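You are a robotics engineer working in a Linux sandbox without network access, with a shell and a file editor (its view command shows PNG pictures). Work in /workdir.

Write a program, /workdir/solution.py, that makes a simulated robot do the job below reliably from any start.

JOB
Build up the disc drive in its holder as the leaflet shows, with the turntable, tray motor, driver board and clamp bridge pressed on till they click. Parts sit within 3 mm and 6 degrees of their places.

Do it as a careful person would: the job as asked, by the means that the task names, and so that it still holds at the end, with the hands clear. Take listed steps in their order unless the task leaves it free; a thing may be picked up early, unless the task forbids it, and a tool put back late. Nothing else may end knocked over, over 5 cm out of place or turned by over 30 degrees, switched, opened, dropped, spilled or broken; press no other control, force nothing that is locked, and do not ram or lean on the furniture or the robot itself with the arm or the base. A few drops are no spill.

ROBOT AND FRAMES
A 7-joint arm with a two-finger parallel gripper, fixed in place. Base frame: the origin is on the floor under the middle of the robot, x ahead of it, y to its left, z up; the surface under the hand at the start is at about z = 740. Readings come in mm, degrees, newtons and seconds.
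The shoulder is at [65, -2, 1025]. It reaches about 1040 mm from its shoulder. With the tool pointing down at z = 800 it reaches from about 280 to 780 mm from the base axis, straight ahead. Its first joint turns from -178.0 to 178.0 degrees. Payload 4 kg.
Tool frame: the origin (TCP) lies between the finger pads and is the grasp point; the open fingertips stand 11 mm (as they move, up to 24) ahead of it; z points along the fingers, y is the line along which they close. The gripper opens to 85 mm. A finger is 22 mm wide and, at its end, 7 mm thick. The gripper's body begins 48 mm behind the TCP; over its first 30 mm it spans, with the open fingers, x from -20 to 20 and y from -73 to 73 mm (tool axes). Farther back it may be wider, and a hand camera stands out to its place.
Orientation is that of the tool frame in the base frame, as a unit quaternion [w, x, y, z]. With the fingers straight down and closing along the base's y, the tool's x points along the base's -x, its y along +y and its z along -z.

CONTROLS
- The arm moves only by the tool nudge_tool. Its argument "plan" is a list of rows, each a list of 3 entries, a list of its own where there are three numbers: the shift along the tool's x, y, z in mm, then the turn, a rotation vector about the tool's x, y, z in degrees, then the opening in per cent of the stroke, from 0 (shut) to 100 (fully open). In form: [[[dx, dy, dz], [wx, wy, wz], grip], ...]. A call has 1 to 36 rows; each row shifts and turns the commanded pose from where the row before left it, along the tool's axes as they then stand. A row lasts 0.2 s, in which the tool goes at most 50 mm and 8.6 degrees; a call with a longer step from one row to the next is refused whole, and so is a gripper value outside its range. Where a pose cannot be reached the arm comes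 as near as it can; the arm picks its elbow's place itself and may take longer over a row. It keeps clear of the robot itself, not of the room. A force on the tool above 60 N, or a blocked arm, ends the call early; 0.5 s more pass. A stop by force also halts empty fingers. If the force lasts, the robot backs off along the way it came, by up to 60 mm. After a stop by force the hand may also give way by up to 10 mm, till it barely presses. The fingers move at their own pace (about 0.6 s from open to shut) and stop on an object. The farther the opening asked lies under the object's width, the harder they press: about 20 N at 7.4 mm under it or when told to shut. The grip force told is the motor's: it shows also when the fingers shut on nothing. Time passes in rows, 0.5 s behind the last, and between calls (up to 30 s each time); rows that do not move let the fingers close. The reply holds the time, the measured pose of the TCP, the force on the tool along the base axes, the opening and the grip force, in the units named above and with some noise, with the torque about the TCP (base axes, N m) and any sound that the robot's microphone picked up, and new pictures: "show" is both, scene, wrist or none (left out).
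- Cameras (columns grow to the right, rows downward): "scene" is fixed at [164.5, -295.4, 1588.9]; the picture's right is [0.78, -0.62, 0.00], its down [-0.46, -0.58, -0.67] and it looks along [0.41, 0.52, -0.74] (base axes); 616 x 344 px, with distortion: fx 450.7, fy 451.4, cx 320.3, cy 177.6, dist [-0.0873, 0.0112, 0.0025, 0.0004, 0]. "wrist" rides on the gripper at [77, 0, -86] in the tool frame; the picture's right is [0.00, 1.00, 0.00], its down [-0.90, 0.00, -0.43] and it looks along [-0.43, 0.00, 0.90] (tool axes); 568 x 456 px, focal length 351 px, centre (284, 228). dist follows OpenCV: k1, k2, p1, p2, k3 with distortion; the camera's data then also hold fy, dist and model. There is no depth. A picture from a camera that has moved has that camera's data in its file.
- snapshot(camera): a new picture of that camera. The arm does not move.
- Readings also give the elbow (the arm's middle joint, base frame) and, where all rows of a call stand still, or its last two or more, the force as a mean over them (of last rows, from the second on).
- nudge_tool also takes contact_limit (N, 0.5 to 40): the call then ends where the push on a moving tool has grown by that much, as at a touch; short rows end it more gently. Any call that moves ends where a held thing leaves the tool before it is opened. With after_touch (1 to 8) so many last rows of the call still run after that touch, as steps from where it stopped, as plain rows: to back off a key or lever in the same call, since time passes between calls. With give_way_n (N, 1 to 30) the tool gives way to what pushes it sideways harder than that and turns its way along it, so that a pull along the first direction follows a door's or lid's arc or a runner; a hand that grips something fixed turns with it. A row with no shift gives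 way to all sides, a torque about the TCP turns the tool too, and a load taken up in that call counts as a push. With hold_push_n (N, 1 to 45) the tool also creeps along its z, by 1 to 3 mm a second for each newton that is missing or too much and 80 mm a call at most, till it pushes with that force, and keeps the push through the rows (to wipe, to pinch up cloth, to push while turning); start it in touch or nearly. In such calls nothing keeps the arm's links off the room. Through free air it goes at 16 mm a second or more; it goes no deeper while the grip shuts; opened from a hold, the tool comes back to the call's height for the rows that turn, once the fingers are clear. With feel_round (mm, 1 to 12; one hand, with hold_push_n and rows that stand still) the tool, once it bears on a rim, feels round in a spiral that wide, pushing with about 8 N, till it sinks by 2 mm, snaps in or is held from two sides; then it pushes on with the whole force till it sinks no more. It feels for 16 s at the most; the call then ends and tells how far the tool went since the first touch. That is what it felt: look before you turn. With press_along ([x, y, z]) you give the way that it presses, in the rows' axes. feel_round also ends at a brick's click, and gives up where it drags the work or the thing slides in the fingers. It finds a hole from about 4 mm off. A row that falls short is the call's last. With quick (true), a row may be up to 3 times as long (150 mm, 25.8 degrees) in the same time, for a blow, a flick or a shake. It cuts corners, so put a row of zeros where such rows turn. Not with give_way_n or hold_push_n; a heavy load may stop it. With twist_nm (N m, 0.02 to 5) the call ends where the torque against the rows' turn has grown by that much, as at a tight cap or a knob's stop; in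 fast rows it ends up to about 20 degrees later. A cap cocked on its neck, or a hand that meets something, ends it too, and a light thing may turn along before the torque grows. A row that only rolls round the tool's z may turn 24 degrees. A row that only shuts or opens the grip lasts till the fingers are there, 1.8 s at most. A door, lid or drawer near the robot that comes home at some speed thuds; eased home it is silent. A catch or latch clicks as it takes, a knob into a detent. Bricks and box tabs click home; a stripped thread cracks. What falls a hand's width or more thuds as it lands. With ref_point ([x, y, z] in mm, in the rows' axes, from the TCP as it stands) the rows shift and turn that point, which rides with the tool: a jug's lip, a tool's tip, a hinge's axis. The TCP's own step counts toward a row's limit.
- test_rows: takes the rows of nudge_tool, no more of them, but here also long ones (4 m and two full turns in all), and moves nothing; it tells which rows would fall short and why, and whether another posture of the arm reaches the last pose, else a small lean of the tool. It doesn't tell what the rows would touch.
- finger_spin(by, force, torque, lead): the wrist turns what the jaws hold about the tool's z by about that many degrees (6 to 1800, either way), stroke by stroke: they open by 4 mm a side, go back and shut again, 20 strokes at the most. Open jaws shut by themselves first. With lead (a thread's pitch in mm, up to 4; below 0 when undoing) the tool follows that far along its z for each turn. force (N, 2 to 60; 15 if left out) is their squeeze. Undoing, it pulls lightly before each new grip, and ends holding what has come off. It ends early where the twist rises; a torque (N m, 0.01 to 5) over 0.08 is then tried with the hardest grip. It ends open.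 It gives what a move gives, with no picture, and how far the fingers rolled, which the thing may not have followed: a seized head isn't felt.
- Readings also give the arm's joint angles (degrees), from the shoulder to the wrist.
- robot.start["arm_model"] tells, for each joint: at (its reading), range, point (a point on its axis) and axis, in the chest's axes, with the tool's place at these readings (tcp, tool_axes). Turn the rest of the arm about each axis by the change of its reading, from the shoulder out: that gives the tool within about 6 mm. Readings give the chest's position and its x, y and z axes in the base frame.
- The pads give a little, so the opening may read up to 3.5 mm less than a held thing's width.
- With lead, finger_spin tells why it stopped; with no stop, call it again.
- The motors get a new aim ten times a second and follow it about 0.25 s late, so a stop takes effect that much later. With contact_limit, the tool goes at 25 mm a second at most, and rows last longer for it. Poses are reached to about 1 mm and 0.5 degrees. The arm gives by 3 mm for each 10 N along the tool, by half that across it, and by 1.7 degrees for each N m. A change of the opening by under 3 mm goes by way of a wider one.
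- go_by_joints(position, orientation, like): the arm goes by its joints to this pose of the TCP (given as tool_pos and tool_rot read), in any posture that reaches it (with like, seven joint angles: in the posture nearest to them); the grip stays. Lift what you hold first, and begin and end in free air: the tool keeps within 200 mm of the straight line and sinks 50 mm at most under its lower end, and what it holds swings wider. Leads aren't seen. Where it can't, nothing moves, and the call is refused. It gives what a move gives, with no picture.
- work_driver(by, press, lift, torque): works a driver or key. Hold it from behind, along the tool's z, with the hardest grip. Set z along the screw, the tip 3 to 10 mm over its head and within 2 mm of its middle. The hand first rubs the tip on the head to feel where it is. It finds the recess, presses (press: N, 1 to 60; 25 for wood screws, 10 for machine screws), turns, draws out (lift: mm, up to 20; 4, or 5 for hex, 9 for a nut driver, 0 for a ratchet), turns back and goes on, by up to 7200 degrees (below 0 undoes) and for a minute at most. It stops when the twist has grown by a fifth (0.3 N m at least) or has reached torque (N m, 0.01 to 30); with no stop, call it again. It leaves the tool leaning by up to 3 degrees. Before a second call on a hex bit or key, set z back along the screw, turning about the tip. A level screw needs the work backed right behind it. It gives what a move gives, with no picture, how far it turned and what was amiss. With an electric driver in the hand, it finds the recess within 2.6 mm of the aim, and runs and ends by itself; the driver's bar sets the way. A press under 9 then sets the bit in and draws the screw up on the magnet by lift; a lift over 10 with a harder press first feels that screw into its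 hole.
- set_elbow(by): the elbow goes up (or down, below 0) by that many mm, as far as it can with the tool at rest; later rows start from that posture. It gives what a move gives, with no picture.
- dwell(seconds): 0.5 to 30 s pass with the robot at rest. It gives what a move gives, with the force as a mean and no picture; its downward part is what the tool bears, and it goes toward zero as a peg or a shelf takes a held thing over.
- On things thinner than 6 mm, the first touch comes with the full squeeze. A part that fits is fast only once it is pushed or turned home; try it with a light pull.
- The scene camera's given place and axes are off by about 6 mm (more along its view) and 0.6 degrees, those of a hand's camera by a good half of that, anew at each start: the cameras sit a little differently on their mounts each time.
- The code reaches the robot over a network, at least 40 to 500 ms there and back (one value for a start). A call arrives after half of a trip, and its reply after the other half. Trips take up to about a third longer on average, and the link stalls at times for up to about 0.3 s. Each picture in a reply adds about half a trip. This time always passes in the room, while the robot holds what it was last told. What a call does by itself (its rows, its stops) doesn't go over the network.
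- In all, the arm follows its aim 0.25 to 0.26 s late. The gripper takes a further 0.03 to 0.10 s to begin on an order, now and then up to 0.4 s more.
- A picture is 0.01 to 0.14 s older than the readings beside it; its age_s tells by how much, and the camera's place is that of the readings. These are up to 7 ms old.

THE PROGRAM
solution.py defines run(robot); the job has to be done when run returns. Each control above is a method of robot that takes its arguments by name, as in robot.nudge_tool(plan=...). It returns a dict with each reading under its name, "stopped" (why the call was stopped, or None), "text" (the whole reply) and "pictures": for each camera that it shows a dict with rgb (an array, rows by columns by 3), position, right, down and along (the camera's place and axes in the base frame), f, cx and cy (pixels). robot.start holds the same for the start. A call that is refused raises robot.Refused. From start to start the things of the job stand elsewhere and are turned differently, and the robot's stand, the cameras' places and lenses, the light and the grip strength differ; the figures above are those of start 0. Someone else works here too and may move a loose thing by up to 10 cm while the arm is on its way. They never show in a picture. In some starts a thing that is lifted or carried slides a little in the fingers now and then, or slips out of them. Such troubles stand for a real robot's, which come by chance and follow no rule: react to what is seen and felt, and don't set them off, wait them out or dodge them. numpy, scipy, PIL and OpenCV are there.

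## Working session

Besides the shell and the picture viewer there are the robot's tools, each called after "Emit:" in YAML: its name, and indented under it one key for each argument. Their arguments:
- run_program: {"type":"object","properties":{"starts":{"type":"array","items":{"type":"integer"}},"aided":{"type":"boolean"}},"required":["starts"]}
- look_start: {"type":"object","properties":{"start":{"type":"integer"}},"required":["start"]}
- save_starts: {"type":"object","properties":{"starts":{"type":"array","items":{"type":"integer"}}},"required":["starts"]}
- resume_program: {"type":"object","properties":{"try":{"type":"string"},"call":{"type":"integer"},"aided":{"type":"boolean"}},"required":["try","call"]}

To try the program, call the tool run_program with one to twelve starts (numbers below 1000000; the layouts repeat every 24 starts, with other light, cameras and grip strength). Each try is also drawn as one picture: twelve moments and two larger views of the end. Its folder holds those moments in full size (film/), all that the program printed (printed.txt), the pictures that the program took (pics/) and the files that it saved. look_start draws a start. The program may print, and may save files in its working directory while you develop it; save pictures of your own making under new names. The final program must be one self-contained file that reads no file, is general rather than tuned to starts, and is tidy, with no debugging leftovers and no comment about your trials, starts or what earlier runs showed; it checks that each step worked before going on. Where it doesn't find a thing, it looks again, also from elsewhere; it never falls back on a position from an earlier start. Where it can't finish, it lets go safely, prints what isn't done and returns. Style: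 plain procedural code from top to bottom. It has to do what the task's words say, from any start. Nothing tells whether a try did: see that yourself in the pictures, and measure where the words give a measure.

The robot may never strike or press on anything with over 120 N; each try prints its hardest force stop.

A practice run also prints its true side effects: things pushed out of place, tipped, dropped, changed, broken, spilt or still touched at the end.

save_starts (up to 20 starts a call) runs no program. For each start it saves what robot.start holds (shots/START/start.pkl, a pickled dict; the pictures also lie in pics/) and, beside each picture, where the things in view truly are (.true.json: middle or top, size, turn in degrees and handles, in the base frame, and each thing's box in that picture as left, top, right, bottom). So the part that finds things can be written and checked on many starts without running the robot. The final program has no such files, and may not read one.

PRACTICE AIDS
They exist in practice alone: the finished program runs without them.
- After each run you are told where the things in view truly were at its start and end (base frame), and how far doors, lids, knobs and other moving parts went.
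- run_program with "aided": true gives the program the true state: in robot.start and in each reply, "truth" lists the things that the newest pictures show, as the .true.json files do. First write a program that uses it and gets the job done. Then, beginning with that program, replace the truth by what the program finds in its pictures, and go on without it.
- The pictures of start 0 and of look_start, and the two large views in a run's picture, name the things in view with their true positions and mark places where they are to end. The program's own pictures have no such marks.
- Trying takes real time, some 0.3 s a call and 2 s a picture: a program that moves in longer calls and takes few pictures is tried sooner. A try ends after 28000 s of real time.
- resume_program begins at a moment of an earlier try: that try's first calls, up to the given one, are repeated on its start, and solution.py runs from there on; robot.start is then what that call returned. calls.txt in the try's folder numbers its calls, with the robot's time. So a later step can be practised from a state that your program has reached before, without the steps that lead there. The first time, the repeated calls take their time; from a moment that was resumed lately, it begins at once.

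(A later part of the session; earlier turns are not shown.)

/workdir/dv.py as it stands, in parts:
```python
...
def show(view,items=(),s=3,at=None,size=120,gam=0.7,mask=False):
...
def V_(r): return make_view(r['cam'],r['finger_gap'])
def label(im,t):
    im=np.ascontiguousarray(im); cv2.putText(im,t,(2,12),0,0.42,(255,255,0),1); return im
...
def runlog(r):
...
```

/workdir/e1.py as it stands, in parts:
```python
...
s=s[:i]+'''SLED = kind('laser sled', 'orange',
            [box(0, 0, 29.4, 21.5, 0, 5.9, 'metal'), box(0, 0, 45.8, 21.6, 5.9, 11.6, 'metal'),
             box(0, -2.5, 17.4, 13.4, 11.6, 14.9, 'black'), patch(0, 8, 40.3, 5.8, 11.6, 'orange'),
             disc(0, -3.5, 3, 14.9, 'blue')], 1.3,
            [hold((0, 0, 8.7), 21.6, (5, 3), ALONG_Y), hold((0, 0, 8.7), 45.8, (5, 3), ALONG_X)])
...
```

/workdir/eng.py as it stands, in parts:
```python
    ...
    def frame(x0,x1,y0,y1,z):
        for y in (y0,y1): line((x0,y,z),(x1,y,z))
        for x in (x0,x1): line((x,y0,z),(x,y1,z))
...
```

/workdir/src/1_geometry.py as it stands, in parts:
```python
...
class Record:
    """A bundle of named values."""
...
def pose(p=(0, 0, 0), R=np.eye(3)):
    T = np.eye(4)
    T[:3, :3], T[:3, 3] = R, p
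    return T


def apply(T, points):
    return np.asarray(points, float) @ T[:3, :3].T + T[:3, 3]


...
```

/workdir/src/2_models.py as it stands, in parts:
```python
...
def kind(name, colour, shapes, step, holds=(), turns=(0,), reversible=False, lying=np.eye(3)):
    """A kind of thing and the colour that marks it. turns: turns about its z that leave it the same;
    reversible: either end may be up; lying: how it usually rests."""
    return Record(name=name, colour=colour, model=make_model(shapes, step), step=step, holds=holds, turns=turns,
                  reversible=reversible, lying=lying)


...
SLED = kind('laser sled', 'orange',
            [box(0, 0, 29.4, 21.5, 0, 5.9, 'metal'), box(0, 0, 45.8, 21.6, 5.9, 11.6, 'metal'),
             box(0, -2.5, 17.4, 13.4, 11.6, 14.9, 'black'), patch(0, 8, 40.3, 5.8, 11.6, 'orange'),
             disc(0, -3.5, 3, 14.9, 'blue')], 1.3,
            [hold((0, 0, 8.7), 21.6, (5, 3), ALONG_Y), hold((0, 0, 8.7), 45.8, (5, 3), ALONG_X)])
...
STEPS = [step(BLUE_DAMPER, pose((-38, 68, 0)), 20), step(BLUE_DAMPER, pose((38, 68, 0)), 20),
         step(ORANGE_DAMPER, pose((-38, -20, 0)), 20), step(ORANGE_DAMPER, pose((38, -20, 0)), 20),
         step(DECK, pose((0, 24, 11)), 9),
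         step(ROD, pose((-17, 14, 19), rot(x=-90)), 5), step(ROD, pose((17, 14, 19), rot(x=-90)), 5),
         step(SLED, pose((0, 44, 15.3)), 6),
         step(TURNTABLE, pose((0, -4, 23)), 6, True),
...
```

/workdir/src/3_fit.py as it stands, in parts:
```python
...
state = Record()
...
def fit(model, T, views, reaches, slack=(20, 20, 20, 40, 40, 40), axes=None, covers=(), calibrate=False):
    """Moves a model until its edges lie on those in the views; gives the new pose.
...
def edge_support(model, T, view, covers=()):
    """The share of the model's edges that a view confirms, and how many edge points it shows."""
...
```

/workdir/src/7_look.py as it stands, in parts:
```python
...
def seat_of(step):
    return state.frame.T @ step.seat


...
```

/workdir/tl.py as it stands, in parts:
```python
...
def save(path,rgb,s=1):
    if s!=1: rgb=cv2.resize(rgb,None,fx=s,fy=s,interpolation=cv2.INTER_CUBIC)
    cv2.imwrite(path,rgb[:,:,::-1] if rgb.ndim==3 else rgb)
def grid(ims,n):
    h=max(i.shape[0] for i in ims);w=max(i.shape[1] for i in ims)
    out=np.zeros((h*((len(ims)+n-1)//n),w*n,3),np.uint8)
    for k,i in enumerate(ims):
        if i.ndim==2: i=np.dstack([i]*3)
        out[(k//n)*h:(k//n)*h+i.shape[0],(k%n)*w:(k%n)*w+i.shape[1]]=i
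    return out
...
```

Emit:
run_program:
  starts: [98,99,101,102,103,107,114,115]

```text
start 98: the program ran to its end; ended at 1014 s after 387 calls; force stops 0; side effects: none; picture: runs/031_start98/film.png
truly, at the start (base frame, mm): orange damper middle [653.0, -40.0, 753.0], turned -48.0 degrees; orange damper middle [711.0, -192.0, 745.0], turned -39.0 degrees; blue damper middle [421.0, 61.0, 745.0], turned -159.0 degrees; blue damper middle [593.0, 6.0, 753.0], turned -164.0 degrees; motor deck middle [481.0, 402.0, 761.0], turned 118.0 degrees; guide rod middle [541.0, -174.0, 747.0], turned -12.0 degrees; guide rod middle [564.0, -78.0, 750.0], turned 99.0 degrees; laser sled middle [741.0, 157.0, 748.0], turned 108.0 degrees; large gear middle [434.0, 133.0, 746.0], turned 4.0 degrees; double gear middle [418.0, -101.0, 749.0], turned 97.0 degrees; disc clamper middle [438.0, -22.0, 749.0], turned -59.0 degrees; turntable middle [528.0, 52.0, 746.0], turned -95.0 degrees; tray motor middle [627.0, 25.0, 757.0], turned -176.0 degrees; driver board middle [708.0, -116.0, 762.0], turned -88.0 degrees; clamp bridge middle [609.0, 397.0, 762.0], turned -64.0 degrees; drive frame middle [570.0, 150.0, 770.0], turned -90.0 degrees
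truly, at the end (base frame, mm): motor deck middle [594.0, 151.0, 768.0], turned -90.0 degrees; guide rod middle [614.0, 134.0, 767.0], turned -90.0 degrees; guide rod middle [615.0, 168.0, 767.0], turned 90.0 degrees; laser sled middle [616.0, 151.0, 771.0], turned -90.0 degrees; large gear middle [512.0, 121.0, 754.0], turned -6.0 degrees; double gear middle [512.0, 148.0, 757.0], turned -83.0 degrees; disc clamper middle [566.0, 151.0, 795.0], turned -59.0 degrees; tray motor middle [512.0, 170.0, 758.0], turned -86.0 degrees; driver board middle [512.0, 195.0, 762.0], turned -90.0 degrees; clamp bridge middle [566.0, 151.0, 792.0], turned -90.0 degrees; drive frame middle [570.0, 151.0, 770.0], turned -90.0 degrees; parts board middle [621.0, -62.0, 751.0], turned -88.0 degrees; parts board middle [550.0, 369.0, 749.0], turned -64.0 degrees; disc drive leaflet middle [887.0, 164.0, 873.0], turned -91.0 degrees; white plug middle [516.0, -242.0, 746.0], turned 90.0 degrees; orange plug middle [598.0, -240.0, 746.0], turned 90.0 degrees
Trying again: the orange damper is no longer where it was seen
Trying again: the guide rod is not between the fingers
The drive is built up.

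start 99: the program ran to its end; ended at 922 s after 376 calls; force stops 0; side effects: none; picture: runs/031_start99/film.png
truly, at the start (base frame, mm): orange damper middle [426.0, 177.0, 745.0], turned -114.0 degrees; orange damper middle [451.0, -105.0, 745.0], turned 96.0 degrees; blue damper middle [789.0, -30.0, 745.0], turned 104.0 degrees; blue damper middle [644.0, 52.0, 753.0], turned -61.0 degrees; motor deck middle [385.0, 425.0, 759.0], turned -173.0 degrees; guide rod middle [737.0, 171.0, 742.0], turned -112.0 degrees; guide rod middle [440.0, 43.0, 742.0], turned 135.0 degrees; laser sled middle [619.0, -125.0, 752.0], turned 178.0 degrees; large gear middle [372.0, -11.0, 746.0], turned 32.0 degrees; double gear middle [395.0, 272.0, 749.0], turned -176.0 degrees; disc clamper middle [743.0, 225.0, 749.0], turned -135.0 degrees; turntable middle [689.0, -99.0, 746.0], turned 148.0 degrees; tray motor middle [748.0, 110.0, 750.0], turned -64.0 degrees; driver board middle [680.0, -12.0, 762.0], turned -90.0 degrees; clamp bridge middle [583.0, 466.0, 762.0], turned -88.0 degrees; parts board middle [595.0, 45.0, 751.0], turned -90.0 degrees
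truly, at the end (base frame, mm): orange damper middle [550.0, 212.0, 753.0], turned 56.0 degrees; blue damper middle [639.0, 213.0, 753.0], turned 0.0 degrees; motor deck middle [595.0, 251.0, 768.0], turned -90.0 degrees; guide rod middle [615.0, 268.0, 767.0], turned -90.0 degrees; guide rod middle [615.0, 234.0, 767.0], turned 90.0 degrees; laser sled middle [617.0, 251.0, 771.0], turned -90.0 degrees; large gear middle [512.0, 220.0, 754.0], turned 43.0 degrees; double gear middle [512.0, 247.0, 757.0], turned -116.0 degrees; disc clamper middle [567.0, 251.0, 795.0], turned -165.0 degrees; tray motor middle [512.0, 270.0, 758.0], turned -24.0 degrees; driver board middle [512.0, 295.0, 762.0], turned -90.0 degrees; clamp bridge middle [566.0, 250.0, 792.0], turned -90.0 degrees; drive frame middle [570.0, 250.0, 770.0], turned -90.0 degrees; parts board middle [595.0, 45.0, 751.0], turned -90.0 degrees; parts board middle [518.0, 464.0, 749.0], turned -88.0 degrees; white plug middle [516.0, -142.0, 746.0], turned 90.0 degrees
Trying again: the blue damper is no longer where it was seen
The drive is built up.

start 101: the program ran to its end; ended at 976 s after 377 calls; force stops 0; side effects: none; picture: runs/031_start101/film.png
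truly, at the start (base frame, mm): orange damper middle [610.0, 51.0, 753.0], turned -98.0 degrees; orange damper middle [700.0, 246.0, 745.0], turned -90.0 degrees; blue damper middle [781.0, -95.0, 745.0], turned -11.0 degrees; blue damper middle [689.0, -81.0, 745.0], turned -23.0 degrees; motor deck middle [523.0, 430.0, 764.0], turned 166.0 degrees; guide rod middle [584.0, -118.0, 742.0], turned 137.0 degrees; guide rod middle [339.0, 98.0, 742.0], turned 40.0 degrees; laser sled middle [371.0, -59.0, 748.0], turned 119.0 degrees; large gear middle [336.0, 139.0, 746.0], turned -32.0 degrees; double gear middle [409.0, 122.0, 749.0], turned 164.0 degrees; disc clamper middle [655.0, 65.0, 757.0], turned -25.0 degrees; turntable middle [785.0, 7.0, 746.0], turned 152.0 degrees; tray motor middle [502.0, 157.0, 754.0], turned 63.0 degrees; driver board middle [686.0, 2.0, 762.0], turned -89.0 degrees; clamp bridge middle [630.0, 499.0, 762.0], turned -78.0 degrees; drive frame middle [570.0, 250.0, 770.0], turned -90.0 degrees
truly, at the end (base frame, mm): motor deck middle [594.0, 251.0, 768.0], turned -90.0 degrees; guide rod middle [614.0, 268.0, 767.0], turned 90.0 degrees; guide rod middle [614.0, 234.0, 767.0], turned 90.0 degrees; laser sled middle [615.0, 251.0, 771.0], turned -90.0 degrees; large gear middle [512.0, 221.0, 754.0], turned -52.0 degrees; double gear middle [512.0, 248.0, 757.0], turned -46.0 degrees; disc clamper middle [567.0, 250.0, 795.0], turned -75.0 degrees; tray motor middle [512.0, 270.0, 758.0], turned -112.0 degrees; driver board middle [512.0, 295.0, 762.0], turned -90.0 degrees; clamp bridge middle [566.0, 250.0, 792.0], turned -90.0 degrees; drive frame middle [570.0, 250.0, 770.0], turned -90.0 degrees; parts board middle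 [600.0, 57.0, 751.0], turned -88.0 degrees; parts board middle [567.0, 486.0, 749.0], turned -78.0 degrees; disc drive leaflet middle [850.0, 266.0, 873.0], turned -88.0 degrees; white plug middle [516.0, -142.0, 746.0], turned 90.0 degrees; orange plug middle [598.0, -140.0, 746.0], turned 90.0 degrees
Trying again: the large gear is no longer where it was seen
The drive is built up.

start 102: the program ran to its end; ended at 902 s after 365 calls; force stops 0; side effects: none; picture: runs/031_start102/film.png
truly, at the start (base frame, mm): orange damper middle [864.0, 39.0, 745.0], turned -85.0 degrees; orange damper middle [574.0, 56.0, 753.0], turned 37.0 degrees; blue damper middle [413.0, 131.0, 745.0], turned -49.0 degrees; blue damper middle [445.0, 238.0, 745.0], turned -28.0 degrees; motor deck middle [507.0, 427.0, 764.0], turned 70.0 degrees; guide rod middle [442.0, 326.0, 742.0], turned -64.0 degrees; laser sled middle [432.0, 0.0, 748.0], turned -162.0 degrees; large gear middle [702.0, 225.0, 746.0], turned -13.0 degrees; double gear middle [745.0, 59.0, 749.0], turned 127.0 degrees; disc clamper middle [630.0, 85.0, 757.0], turned -84.0 degrees; turntable middle [673.0, -102.0, 746.0], turned -89.0 degrees; tray motor middle [435.0, 281.0, 750.0], turned 92.0 degrees; driver board middle [680.0, -12.0, 762.0], turned -90.0 degrees; white plug middle [516.0, -142.0, 746.0], turned 90.0 degrees; red plug middle [475.0, -156.0, 746.0], turned 90.0 degrees; parts board middle [595.0, 45.0, 751.0], turned -90.0 degrees
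truly, at the end (base frame, mm): motor deck middle [595.0, 250.0, 768.0], turned -90.0 degrees; guide rod middle [614.0, 267.0, 767.0], turned -90.0 degrees; guide rod middle [614.0, 233.0, 767.0], turned 90.0 degrees; laser sled middle [615.0, 250.0, 771.0], turned -90.0 degrees; large gear middle [512.0, 220.0, 754.0], turned -24.0 degrees; double gear middle [512.0, 247.0, 757.0], turned -143.0 degrees; disc clamper middle [566.0, 250.0, 795.0], turned -94.0 degrees; tray motor middle [512.0, 270.0, 758.0], turned 144.0 degrees; driver board middle [512.0, 295.0, 762.0], turned -90.0 degrees; clamp bridge middle [566.0, 250.0, 792.0], turned -90.0 degrees; drive frame middle [570.0, 250.0, 770.0], turned -90.0 degrees; parts board middle [595.0, 45.0, 751.0], turned -90.0 degrees; parts board middle [552.0, 467.0, 749.0], turned -100.0 degrees; disc drive leaflet middle [860.0, 318.0, 873.0], turned -85.0 degrees; white plug middle [516.0, -142.0, 746.0], turned 90.0 degrees; orange plug middle [598.0, -140.0, 746.0], turned 90.0 degrees
Trying again: the fingers met something on the way down
The drive is built up.

start 103: the program ran to its end; ended at 1134 s after 405 calls; force stops 0; side effects: none; picture: runs/031_start103/film.png
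truly, at the start (base frame, mm): orange damper middle [441.0, -11.0, 745.0], turned -41.0 degrees; orange damper middle [618.0, -177.0, 745.0], turned 11.0 degrees; blue damper middle [655.0, -249.0, 745.0], turned -10.0 degrees; blue damper middle [789.0, -78.0, 745.0], turned 16.0 degrees; motor deck middle [533.0, 395.0, 764.0], turned 113.0 degrees; guide rod middle [752.0, 23.0, 742.0], turned -31.0 degrees; guide rod middle [544.0, -67.0, 750.0], turned 178.0 degrees; laser sled middle [415.0, 48.0, 748.0], turned 79.0 degrees; large gear middle [521.0, -154.0, 753.0], turned 29.0 degrees; double gear middle [368.0, 210.0, 749.0], turned 60.0 degrees; disc clamper middle [749.0, 157.0, 749.0], turned -68.0 degrees; turntable middle [522.0, 44.0, 752.0], turned -179.0 degrees; tray motor middle [697.0, 139.0, 750.0], turned -160.0 degrees; driver board middle [680.0, -112.0, 762.0], turned -90.0 degrees; clamp bridge middle [693.0, 347.0, 762.0], turned -91.0 degrees; red plug middle [475.0, -256.0, 746.0], turned 90.0 degrees
truly, at the end (base frame, mm): orange damper middle [550.0, 112.0, 753.0], turned -100.0 degrees; motor deck middle [594.0, 151.0, 768.0], turned -90.0 degrees; guide rod middle [614.0, 168.0, 767.0], turned -90.0 degrees; guide rod middle [614.0, 133.0, 767.0], turned 90.0 degrees; laser sled middle [616.0, 150.0, 771.0], turned -90.0 degrees; large gear middle [512.0, 121.0, 754.0], turned 133.0 degrees; double gear middle [512.0, 148.0, 757.0], turned 70.0 degrees; disc clamper middle [566.0, 150.0, 795.0], turned -109.0 degrees; turntable middle [566.0, 151.0, 777.0], turned 103.0 degrees; tray motor middle [512.0, 170.0, 758.0], turned -68.0 degrees; driver board middle [512.0, 195.0, 762.0], turned -89.0 degrees; clamp bridge middle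 [566.0, 151.0, 792.0], turned -90.0 degrees; drive frame middle [570.0, 151.0, 770.0], turned -90.0 degrees; parts board middle [595.0, -55.0, 751.0], turned -90.0 degrees; parts board middle [628.0, 348.0, 749.0], turned -91.0 degrees; white plug middle [516.0, -242.0, 746.0], turned 90.0 degrees
Trying again: a move ended early (stopped in row 9: the held thing left the tool; the commanded pose is now the measured one)
The drive is built up.

start 107: the program ran to its end; ended at 1217 s after 441 calls; force stops 0; side effects: none; picture: runs/031_start107/film.png
truly, at the start (base frame, mm): orange damper middle [787.0, -141.0, 745.0], turned 35.0 degrees; orange damper middle [791.0, 181.0, 745.0], turned -98.0 degrees; blue damper middle [492.0, 201.0, 745.0], turned 31.0 degrees; blue damper middle [534.0, 99.0, 749.0], turned 60.0 degrees; motor deck middle [540.0, 416.0, 767.0], turned 47.0 degrees; guide rod middle [536.0, -3.0, 750.0], turned -91.0 degrees; guide rod middle [600.0, -153.0, 742.0], turned 46.0 degrees; laser sled middle [616.0, -55.0, 755.0], turned -172.0 degrees; large gear middle [843.0, 36.0, 746.0], turned -130.0 degrees; double gear middle [713.0, -17.0, 757.0], turned 97.0 degrees; disc clamper middle [693.0, -123.0, 749.0], turned -15.0 degrees; turntable middle [637.0, 99.0, 751.0], turned -17.0 degrees; tray motor middle [528.0, -84.0, 757.0], turned -28.0 degrees; driver board middle [730.0, -62.0, 762.0], turned -90.0 degrees; clamp bridge middle [639.0, 378.0, 762.0], turned -123.0 degrees; drive frame middle [620.0, 200.0, 770.0], turned -90.0 degrees
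truly, at the end (base frame, mm): motor deck middle [645.0, 200.0, 768.0], turned -90.0 degrees; guide rod middle [665.0, 183.0, 767.0], turned -90.0 degrees; guide rod middle [665.0, 217.0, 767.0], turned 90.0 degrees; laser sled middle [664.0, 200.0, 771.0], turned -90.0 degrees; large gear middle [562.0, 170.0, 754.0], turned -5.0 degrees; double gear middle [562.0, 197.0, 757.0], turned -92.0 degrees; disc clamper middle [616.0, 200.0, 795.0], turned 64.0 degrees; tray motor middle [562.0, 220.0, 758.0], turned -4.0 degrees; driver board middle [562.0, 245.0, 762.0], turned -90.0 degrees; clamp bridge middle [616.0, 200.0, 792.0], turned -90.0 degrees; drive frame middle [620.0, 200.0, 770.0], turned -90.0 degrees; parts board middle [645.0, -5.0, 751.0], turned -90.0 degrees; parts board middle [585.0, 414.0, 749.0], turned -123.0 degrees; white plug middle [566.0, -192.0, 746.0], turned 90.0 degrees; disc drive leaflet middle [932.0, 294.0, 873.0], turned -92.0 degrees; orange plug middle [648.0, -190.0, 746.0], turned 90.0 degrees
Trying again: the turntable is not between the fingers
The drive is built up.

start 114: the program ran to its end; ended at 1200 s after 412 calls; force stops 0; side effects: none; picture: runs/031_start114/film.png
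truly, at the start (base frame, mm): orange damper middle [788.0, -175.0, 745.0], turned 74.0 degrees; orange damper middle [463.0, -11.0, 753.0], turned 173.0 degrees; blue damper middle [735.0, 93.0, 745.0], turned 83.0 degrees; blue damper middle [745.0, -120.0, 745.0], turned -163.0 degrees; motor deck middle [516.0, 457.0, 759.0], turned 49.0 degrees; guide rod middle [475.0, -61.0, 750.0], turned -25.0 degrees; guide rod middle [587.0, -74.0, 750.0], turned -11.0 degrees; laser sled middle [433.0, 34.0, 749.0], turned -49.0 degrees; large gear middle [408.0, 219.0, 746.0], turned 15.0 degrees; double gear middle [733.0, 145.0, 749.0], turned 168.0 degrees; disc clamper middle [695.0, -179.0, 749.0], turned -158.0 degrees; turntable middle [403.0, -129.0, 746.0], turned -81.0 degrees; tray motor middle [601.0, 30.0, 757.0], turned -162.0 degrees; driver board middle [668.0, -88.0, 762.0], turned -85.0 degrees; clamp bridge middle [687.0, 360.0, 762.0], turned -97.0 degrees; drive frame middle [570.0, 150.0, 770.0], turned -90.0 degrees
truly, at the end (base frame, mm): motor deck middle [593.0, 150.0, 768.0], turned -90.0 degrees; guide rod middle [613.0, 167.0, 767.0], turned -89.0 degrees; guide rod middle [613.0, 133.0, 767.0], turned -90.0 degrees; laser sled middle [613.0, 150.0, 771.0], turned -90.0 degrees; large gear middle [512.0, 120.0, 754.0], turned -5.0 degrees; double gear middle [512.0, 147.0, 757.0], turned -112.0 degrees; disc clamper middle [566.0, 151.0, 795.0], turned -148.0 degrees; tray motor middle [512.0, 170.0, 758.0], turned -20.0 degrees; driver board middle [512.0, 195.0, 762.0], turned -90.0 degrees; clamp bridge middle [566.0, 150.0, 792.0], turned -90.0 degrees; drive frame middle [570.0, 150.0, 770.0], turned -90.0 degrees; parts board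 middle [578.0, -38.0, 751.0], turned -85.0 degrees; parts board middle [623.0, 368.0, 749.0], turned -97.0 degrees; disc drive leaflet middle [883.0, 153.0, 873.0], turned -91.0 degrees; white plug middle [516.0, -242.0, 746.0], turned 90.0 degrees; orange plug middle [598.0, -240.0, 746.0], turned 90.0 degrees
Trying again: a move ended early (stopped in row 7: the held thing left the tool; the commanded pose is now the measured one)
Trying again: a move ended early (stopped in row 14: the held thing left the tool; the commanded pose is now the measured one)
Trying again: the guide rod is no longer where it was seen
The drive is built up.

start 115: the program ran to its end; ended at 889 s after 348 calls; force stops 0; side effects: none; picture: runs/031_start115/film.png
truly, at the start (base frame, mm): orange damper middle [440.0, -130.0, 745.0], turned -28.0 degrees; orange damper middle [521.0, -31.0, 753.0], turned -73.0 degrees; blue damper middle [553.0, -147.0, 753.0], turned -21.0 degrees; blue damper middle [379.0, -150.0, 745.0], turned -90.0 degrees; motor deck middle [465.0, 260.0, 764.0], turned -52.0 degrees; guide rod middle [756.0, -168.0, 742.0], turned -108.0 degrees; guide rod middle [556.0, -265.0, 742.0], turned -51.0 degrees; laser sled middle [726.0, 90.0, 748.0], turned -59.0 degrees; large gear middle [426.0, 133.0, 746.0], turned 175.0 degrees; double gear middle [424.0, 62.0, 749.0], turned 80.0 degrees; disc clamper middle [479.0, -173.0, 757.0], turned 48.0 degrees; turntable middle [718.0, 198.0, 746.0], turned -76.0 degrees; tray motor middle [732.0, 25.0, 750.0], turned 71.0 degrees; driver board middle [680.0, -162.0, 762.0], turned -90.0 degrees; clamp bridge middle [558.0, 347.0, 762.0], turned -69.0 degrees; parts board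 middle [595.0, -105.0, 751.0], turned -90.0 degrees
truly, at the end (base frame, mm): orange damper middle [551.0, 62.0, 753.0], turned -113.0 degrees; motor deck middle [594.0, 100.0, 768.0], turned -90.0 degrees; guide rod middle [614.0, 118.0, 767.0], turned -90.0 degrees; guide rod middle [614.0, 83.0, 767.0], turned 90.0 degrees; laser sled middle [616.0, 101.0, 771.0], turned -90.0 degrees; large gear middle [512.0, 70.0, 754.0], turned 164.0 degrees; double gear middle [512.0, 97.0, 757.0], turned 130.0 degrees; disc clamper middle [566.0, 100.0, 795.0], turned 67.0 degrees; tray motor middle [512.0, 120.0, 758.0], turned 120.0 degrees; driver board middle [512.0, 145.0, 762.0], turned -90.0 degrees; clamp bridge middle [566.0, 100.0, 792.0], turned -90.0 degrees; drive frame middle [570.0, 100.0, 770.0], turned -90.0 degrees; parts board middle [595.0, -105.0, 751.0], turned -90.0 degrees; parts board middle [497.0, 323.0, 749.0], turned -69.0 degrees; disc drive leaflet middle [879.0, 100.0, 873.0], turned -90.0 degrees; white plug middle [516.0, -292.0, 746.0], turned 90.0 degrees
Trying again: the orange damper is no longer where it was seen
The drive is built up.
```

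```bash
cd /workdir; ./sm2.sh 031; for d in runs/031_*; do echo == $d; awk '/laser sled.* cost/{p=1} /checkpoint 8/{p=0} p' $d/say.txt | cut -c1-150; done
```

```text
== runs/031_start101
114 deck s.65 (523,430,764) t13 c2 seat l13>0 p1 ok?0.83
138 rod s.64 (584,-118,742) t0 c24 seat l25>25 dn-1 ok?True
231 gear s.72 (336,139,746) t0 c0 seat l0>0 !232 large gear is no longer where it was seen
259 motor s.42 (502,158,755) t36 c1 ASIDE l11>25
attempts 17 373:970/304 seated 0.72 0.55 [-0.53 0.6 0.6 ] [-0.
== runs/031_start102
111 deck s.63 (507,427,764) t13 c1 seat l13>0 ok?0.84
156 rod s.93 (668,367,742) t0 c5 seat l16>16 dn8 !163 fingers met something on way down
168 rod s.89 (668,367,742) t0 c4 ASIDE l16>16 dn-0
attempts 17 361:895/209 seated 0.82 0.57 [-0.22 0.08 0.55] [ 0
== runs/031_start103
118 deck s.80 (534,395,764) t13 c1 seat l13>0 ok?0.86
167 rod s.47 (544,-66,750) t0 c2 seat l8>8 dn-0 !177  tool; commanded pose is now measured one)
233 turntable s.69 (522,44,753) t32 c1 ASIDE l24>8
266 gear s.70 (521,-154,753) t22 c0 ASIDE l22>0
361 bridge s.65 (693,348,763) t7 c1 seat l7>0 ok?0.89 P ok?0.83
attempts 18 401:1124/241 seated 0.81 0.61 [ 0.52 0.11 -0.17] [
== runs/031_start107
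56 damper s.54 (534,98,749) t36 c1 ASIDE l20>16
246 turntable s.57 (637,98,751) t24 c3 ASIDE l12>25 !253 turntable is not between fingers
261 turntable s.58 (639,100,751) t22 c0 ASIDE l22>0
384 board s.57 (730,-63,762) t0 c0 seat l0>0 slid 2.50 1.74 ok?0.71
attempts 18 437:1210/378 seated 0.60 0.46 [ 0.46 0. -0.08] [-0
== runs/031_start114
118 deck s.65 (516,457,759) t11 c2 seat l11>0 ok?0.84
141 rod s.56 (587,-74,750) t0 c0 seat l0>0 dn-1 !151  tool; commanded pose is now measured one)
213 rod s.61 (585,-75,750) t0 c0 seat l0>0 dn-0 !222  tool; commanded pose is now measured one) ok?False
232 rod s.69 (608,109,763) t0 c0 seat l0>0 !233 guide rod is no longer where it was seen ok?False
263 sled s.41 (433,35,747) t0 c11 seat l0>0 ok?0.75
356 board s.66 (668,-88,762) t0 c0 seat l0>0 slid 2.00 1.83 ok?0.84
attempts 18 408:1192/369 seated 0.75 0.54 [-0.32 0.19 0.27] [ 
== runs/031_start115
93 damper s.86 (521,-31,753) t0 c2 seat l8>8 !94 ange damper is no longer where it was seen
121 deck s.76 (466,260,764) t13 c1 seat l13>0 ok?0.82
attempts 16 344:880/204 seated 0.75 0.58 [-0.13 -0.5 -0.28] [-
== runs/031_start98
99 damper s.83 (711,-192,745) t0 c2 seat l0>0 !100 ange damper is no longer where it was seen
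129 deck s.76 (481,402,761) t13 c1 seat l13>0 ok?0.82
175 rod s.45 (541,-174,747) t10 c0 seat l10>0 dn1 EMPTY !183 guide rod is not between fingers
189 rod s.47 (543,-175,747) t8 c1 seat l9>0 dn-4 ok?True
attempts 17 383:1006/243 seated 0.72 0.56 [-0.73 -0.46 0.05] [
== runs/031_start99
35 damper s.85 (644,52,753) t0 c2 seat l8>8 !36 blue damper is no longer where it was seen
123 deck s.77 (385,426,759) t12 c0 seat l12>0 ok?0.80
189 sled s.54 (618,-126,752) t22 c3 ASIDE l30>16
attempts 17 372:915/215 seated 0.76 0.59 [-0.46 0.77 -0.59] [-
== runs/031_start101
186:522/188 laser sled 0.43 [371.04 -59.01 748.2 ] tilt 2.41 cost 0.96 True 21.60 6 0 (-60.39 [-2.36  0.51  0.  ]) (90.00 [-0.01  0.01  0.  ])
188:533/188 before grip 0.48
193:539/188 down False [0.83 0.26 0.  ]
194:540/188 shut 22.00 [0.3, 1.2, 0.7]
194:540/188 in hand 22.00 0.55 [ 0.47 -0.15  0.  ]
196:547/189 in hand 22.00 0.57 [ 0.01 -0.    0.01]
201:553/189 lowered [-0.42  0.9   1.79] [-0.6, 0.4, 1.4]
202:556/189 pushed 6 [0.48 0.9  1.49] [-1.5, -0.2, 6.1]
205:563/189 seated 0.71 0.57 [-0.61  0.24  0.23] [ 0.78 -1.12  0.17]
== runs/031_start102
206:531/139 laser sled 0.47 [431.43   0.02 747.46] tilt 0.00 cost 0.70 True 21.60 6 0 (17.95 [-0. -0.  0.]) (90.04 [ 0.02  0.04 -0.  ])
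208:543/139 before grip 0.47
213:549/139 down False [-1.22 -0.47 -0.28]
214:551/139 shut 21.90 [0.2, 0.0, 1.0]
214:551/139 in hand 21.90 0.60 [-0.07 -0.31  0.01]
216:557/140 in hand 21.90 0.63 [-0.01 -0.12 -0.01]
218:561/140 lowered [1.02 0.17 0.73] [0.1, 0.9, -0.1]
221:568/140 seated 0.59 0.43 [-0.25 -0.05  0.03] [ 0.47  1.43 -1.12]
== runs/031_start103
211:623/159 laser sled 0.62 [415.66  48.31 747.46] tilt 0.00 cost 0.88 True 21.60 6 0 (79.64 [ 0. -0.  0.]) (-90.00 [ 0. -0.  0.])
212:633/159 before grip 0.36
217:640/159 down False [-1.21 -0.5  -1.28]
218:642/159 shut 22.10 [-0.3, -0.4, 0.7]
218:642/159 in hand 22.10 0.62 [-0.16  0.2   0.01]
220:651/160 in hand 22.10 0.65 [ 0.   -0.05  0.01]
224:657/160 lowered [ 0.73 -0.51  0.49] [-0.4, 0.4, 1.3]
227:665/160 seated 0.73 0.63 [-0.    0.69  0.01] [-0.81  0.21  0.31]
== runs/031_start107
223:622/197 laser sled 0.54 [615.91 -54.86 755.46] tilt 0.00 cost 0.70 True 21.60 6 0 (8.05 [-0.  0.  0.]) (90.04 [-0.06  0.02  0.  ])
224:634/197 before grip 0.42
229:640/197 down False [0.5  0.11 0.32]
230:642/197 shut 22.00 [0.0, -1.6, 0.6]
230:642/197 in hand 22.00 0.50 [-0.02  0.01  0.  ]
232:647/197 in hand 22.00 0.47 [-0.   -0.07  0.  ]
237:654/197 lowered [ 0.2  -0.12  0.91] [-0.2, -0.1, -0.2]
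240:661/198 seated 0.60 0.42 [ 0.77  0.02 -0.55] [ 0.66 -1.07 -0.26]
== runs/031_start114
263:769/265 laser sled 0.41 [432.77  34.71 747.46] tilt 0.00 cost 11.31 True 21.60 1.60 0 (-47.72 [ 0. -0.  0.]) (-89.98 [-0.05  0.07  0.  ])
265:796/265 before grip 0.35
267:799/265 down False [-0.4  -0.62 -0.48]
268:801/265 shut 22.10 [0.2, -0.1, -0.8]
268:801/265 in hand 22.10 0.45 [-0.17  0.12  0.  ]
270:807/265 in hand 22.10 0.47 [-0.02  0.22 -0.02]
272:810/266 lowered [0.5  0.47 0.89] [0.0, 0.2, 1.0]
275:817/266 seated 0.75 0.62 [0.44 0.33 0.35] [-1.13 -1.22  0.27]
== runs/031_start115
193:539/146 laser sled 0.72 [725.8   89.91 747.46] tilt 0.00 cost 0.88 True 21.60 6 0 (-58.76 [-0.  0.  0.]) (-89.96 [ 0.   -0.02  0.  ])
194:546/146 before grip 0.55
199:552/146 down False [-0.06 -1.09 -0.28]
200:554/146 shut 22.00 [0.2, -0.2, 0.1]
200:554/146 in hand 22.00 0.64 [-0.16  0.01  0.  ]
202:559/147 in hand 22.00 0.70 [-0.02 -0.14 -0.  ]
207:566/147 lowered [1.34 0.21 0.47] [-0.9, -0.7, 1.0]
210:572/147 seated 0.55 0.42 [-0.43  0.72  0.13] [-0.63  0.61 -1.08]
== runs/031_start98
214:611/171 laser sled 0.66 [741.44 157.05 747.46] tilt 0.00 cost 0.84 True 21.60 6 0 (-71.41 [-0.  0.  0.]) (90.04 [ 0.02  0.02 -0.  ])
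215:618/172 before grip 0.58
220:624/172 down False [ 0.11  0.33 -1.28]
221:626/172 shut 22.00 [0.1, -0.3, 0.4]
221:626/172 in hand 22.00 0.64 [-0.25 -0.06  0.  ]
223:634/172 in hand 22.00 0.46 [0.   0.07 0.  ]
228:641/172 lowered [0.64 0.67 0.71] [-0.4, 0.7, 0.5]
231:648/173 seated 0.51 0.31 [-0.73  1.07  0.25] [2.27 0.04 0.95]
== runs/031_start99
189:489/128 laser sled 0.54 [ 618.2  -125.53  752.29] tilt 21.67 cost 3.36 False 21.60 6 0 (-3.75 [-20.03  22.09   0.  ]) (-33.77 [ 8.89 13.3  -0.  ])
190:508/128 before grip 0.33
194:513/128 down False [-0.66 -0.57  1.25]
195:515/128 shut 21.70 [1.0, 0.1, -0.8]
195:515/128 in hand 21.70 0.57 [ 0.3  -0.27  0.01]
197:521/128 in hand 21.70 0.49 [ 0.02 -0.1   0.02]
198:524/128 aside [0.24 0.44 1.37]
204:534/138 laser sled 0.52 [ 382.17 -211.94  747.46] tilt 0.00 cost 0.67 True 21.60 6 0 (-34.18 [-0.  0.  0.]) (90.00 [ 0.    0.02 -0.  ])
205:545/138 before grip 0.52
210:551/138 down False [0.5  0.09 0.62]
211:553/138 shut 22.30 [-1.1, 0.9, -0.6]
211:553/138 in hand 22.30 0.59 [-0.13 -0.37  0.  ]
213:561/138 in hand 22.30 0.58 [0.03 0.09 0.02]
218:568/138 lowered [1.09 0.36 0.49] [-0.3, 0.1, 0.2]
221:574/139 seated 0.57 0.38 [-0.52  0.16  0.3 ] [ 0.75  1.45 -0.95]
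```

```bash
cd /workdir; export OMP_NUM_THREADS=1 OPENBLAS_NUM_THREADS=1; cat > t41.py <<'E'
from dv import *
for r in sys.argv[1:]:
    L=runlog(r); F=state.frame.T; out=[]
    idx=[i for i,e in enumerate(L) if e['tag']=='seat' and e['kind'] in ('laser sled','turntable','large gear','tray motor','double gear','driver board','clamp bridge','disc clamper')]
    for i in idx:
        V=[V_(L[i-1]),V_(L[i])]; n=[k for k,s in enumerate(STEPS) if s.kind.name==L[i]['kind']][0]
        o=[]
        for m in (7,4):
            cov=[state.frame]+[Record(kind=s.kind,T=seat_of(s)) for k,s in enumerate(STEPS[:n+1]) if k!=m]
            S=seat_of(STEPS[m]); K=STEPS[m].kind
            T=fit(K.model,S,V,(6,5,4,3,2,1.5),(2,2,.5,1,1,2),covers=cov)
            o.append(((apply(T,K.model.middle)-apply(S,K.model.middle))@F[:3,:3])[1])
        out.append('%s %.1f/%.1f'%(L[i]['kind'][-5:],*o))
    print(r,F[:2,3],' '.join(out))
E
python t41.py 031_start{98,99,101,102,103,107,114,115}
```

```text
031_start98 [569.92 150.45]  sled 1.3/0.6 table 0.8/0.2  gear -0.8/0.4 motor 1.2/-0.0 motor -0.2/0.3  gear 1.1/0.4 board -1.5/0.5 ridge 1.4/0.4 amper 1.3/0.5
031_start99 [569.82 250.22]  sled 0.5/-1.0 table 0.0/-0.7  gear -0.5/-0.0 motor 0.6/0.3 motor 0.5/0.2  gear -0.5/0.7 board -0.8/0.9 ridge 1.3/0.9 amper 1.3/1.1
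031_start101 [569.84 250.07]  sled 0.2/-0.2 table 0.2/0.1  gear 0.1/-0.2 motor 0.7/-0.1 motor 1.0/-0.0  gear 0.4/-0.7 board 0.3/-0.6 ridge 0.5/0.0 amper 0.5/0.1
031_start102 [569.78 250.12]  sled 0.3/-0.0 table 0.5/-0.5  gear 1.0/-0.2 motor 1.1/0.5  gear 1.4/0.3 board 1.2/0.6 ridge 0.6/0.6 amper 0.7/0.6
031_start103 [570.   150.36]  sled 0.8/-0.7 table 0.5/-0.1  gear -0.0/0.1 motor 1.2/-0.6  gear -1.3/0.5 board 1.7/0.5 ridge 1.2/0.1 ridge 1.1/0.3 amper 0.8/0.3
031_start107 [619.9  199.92]  sled 0.0/1.0 table -0.2/0.6  gear -0.2/0.7 motor 0.1/0.4  gear 0.4/0.7 board 0.0/0.6 ridge -0.1/0.9 amper 0.1/1.3
031_start114 [569.83 150.18]  sled 0.3/0.6 table -0.2/-0.1  gear -0.1/-0.2 motor -0.2/-0.4 motor 0.2/-0.5  gear -0.5/-0.3 board -0.5/-0.6 ridge -0.5/-0.5 amper -0.4/-0.7
031_start115 [570.27 100.24]  sled 1.2/0.1 table 0.5/0.1  gear 0.9/-0.3 motor 0.9/-0.1  gear 1.4/-0.2 board 1.5/-0.3 ridge 1.0/0.0 amper 0.9/0.1
```

View /workdir/runs/031_start99/film.png

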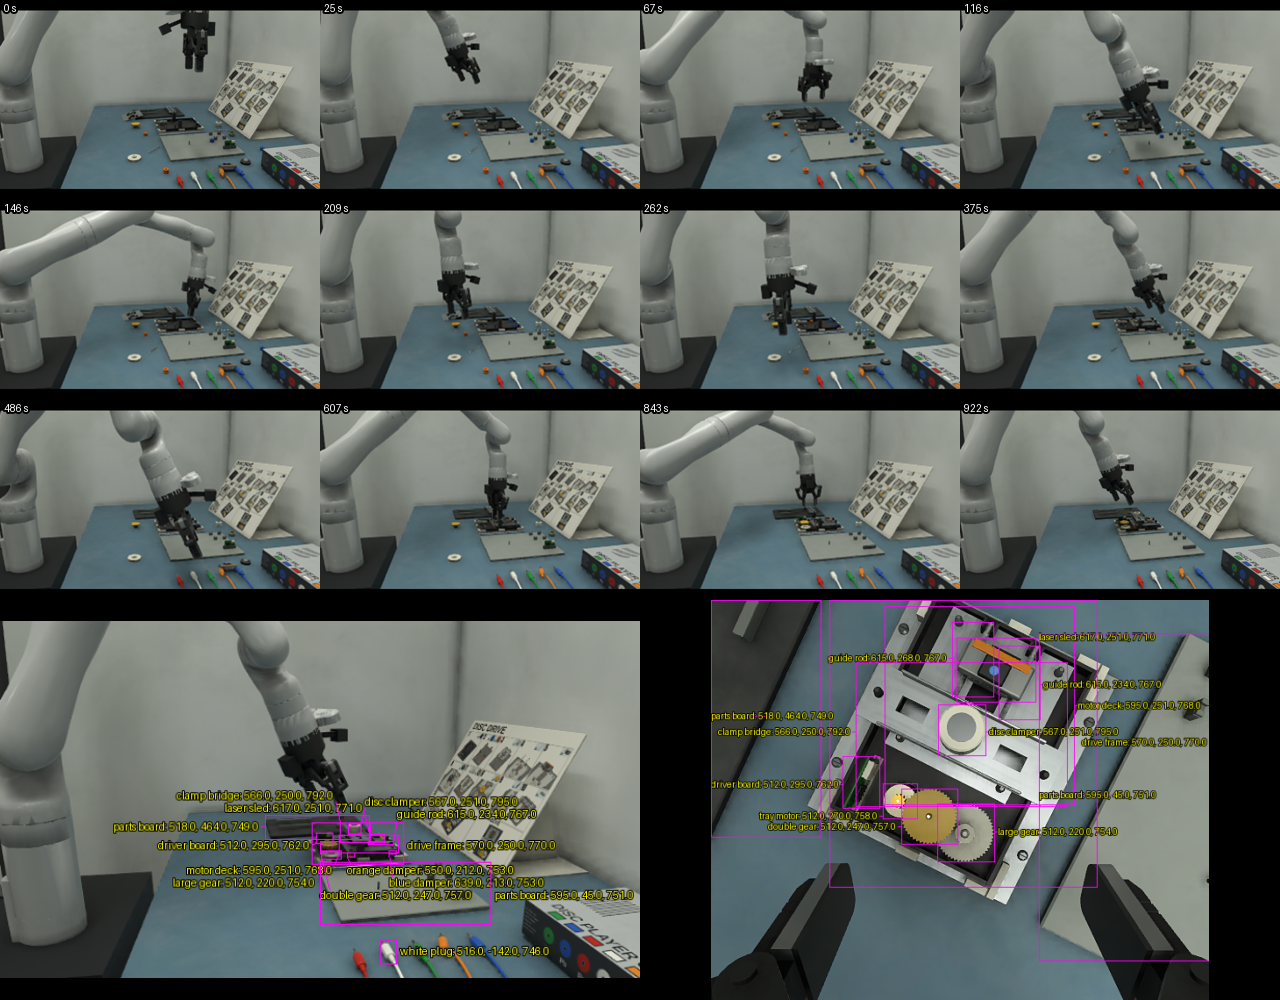

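```bash
cd /workdir; export OMP_NUM_THREADS=1 OPENBLAS_NUM_THREADS=1; cat > t42.py <<'E'
from dv import *
ims=[]
for r in sys.argv[1:]:
    L=runlog(r); F=state.frame.T
    i=[i for i,e in enumerate(L) if e['tag']=='seat' and e['kind']=='laser sled'][-1]
    for name,V,n in (('placed',[V_(L[i-1]),V_(L[i])],7),('end',[V_(L[-1])],14)):
        cov=[state.frame]+[Record(kind=s.kind,T=seat_of(s)) for k,s in enumerate(STEPS[:n+1]) if k!=7]
        S=seat_of(STEPS[7]); K=SLED
        sup=[np.mean([edge_support(K.model,S@pose((0,d,0)),v,cov)[0] for v in V]) for d in np.arange(-2,4.1,.5)]
        print(r,name,np.array(sup))
        for v in V: ims.append(label(show(v,[(K.model,S)],s=2.5 if name=='placed' else 3.3,at=apply(S,K.model.middle),size=130 if name=='placed' else 98),r[-3:]+name)[:322,:322])
save('v/a.png',grid(ims,3))
E
python t42.py 031_start{99,115,114}
```

```text
031_start99 placed [0.21 0.25 0.26 0.34 0.51 0.41 0.59 0.61 0.54 0.37 0.3  0.27 0.28]
031_start99 end [0.42 0.4  0.41 0.33 0.3  0.36 0.42 0.38 0.31 0.51 0.7  0.53 0.42]
031_start115 placed [0.22 0.22 0.28 0.27 0.31 0.41 0.46 0.59 0.55 0.46 0.31 0.3  0.25]
031_start115 end [0.35 0.32 0.38 0.42 0.4  0.33 0.48 0.71 0.62 0.44 0.44 0.46 0.42]
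031_start114 placed [0.3  0.33 0.43 0.46 0.62 0.65 0.52 0.42 0.4  0.39 0.29 0.29 0.28]
031_start114 end [0.38 0.63 0.68 0.45 0.37 0.41 0.39 0.33 0.39 0.44 0.34 0.29 0.34]
```

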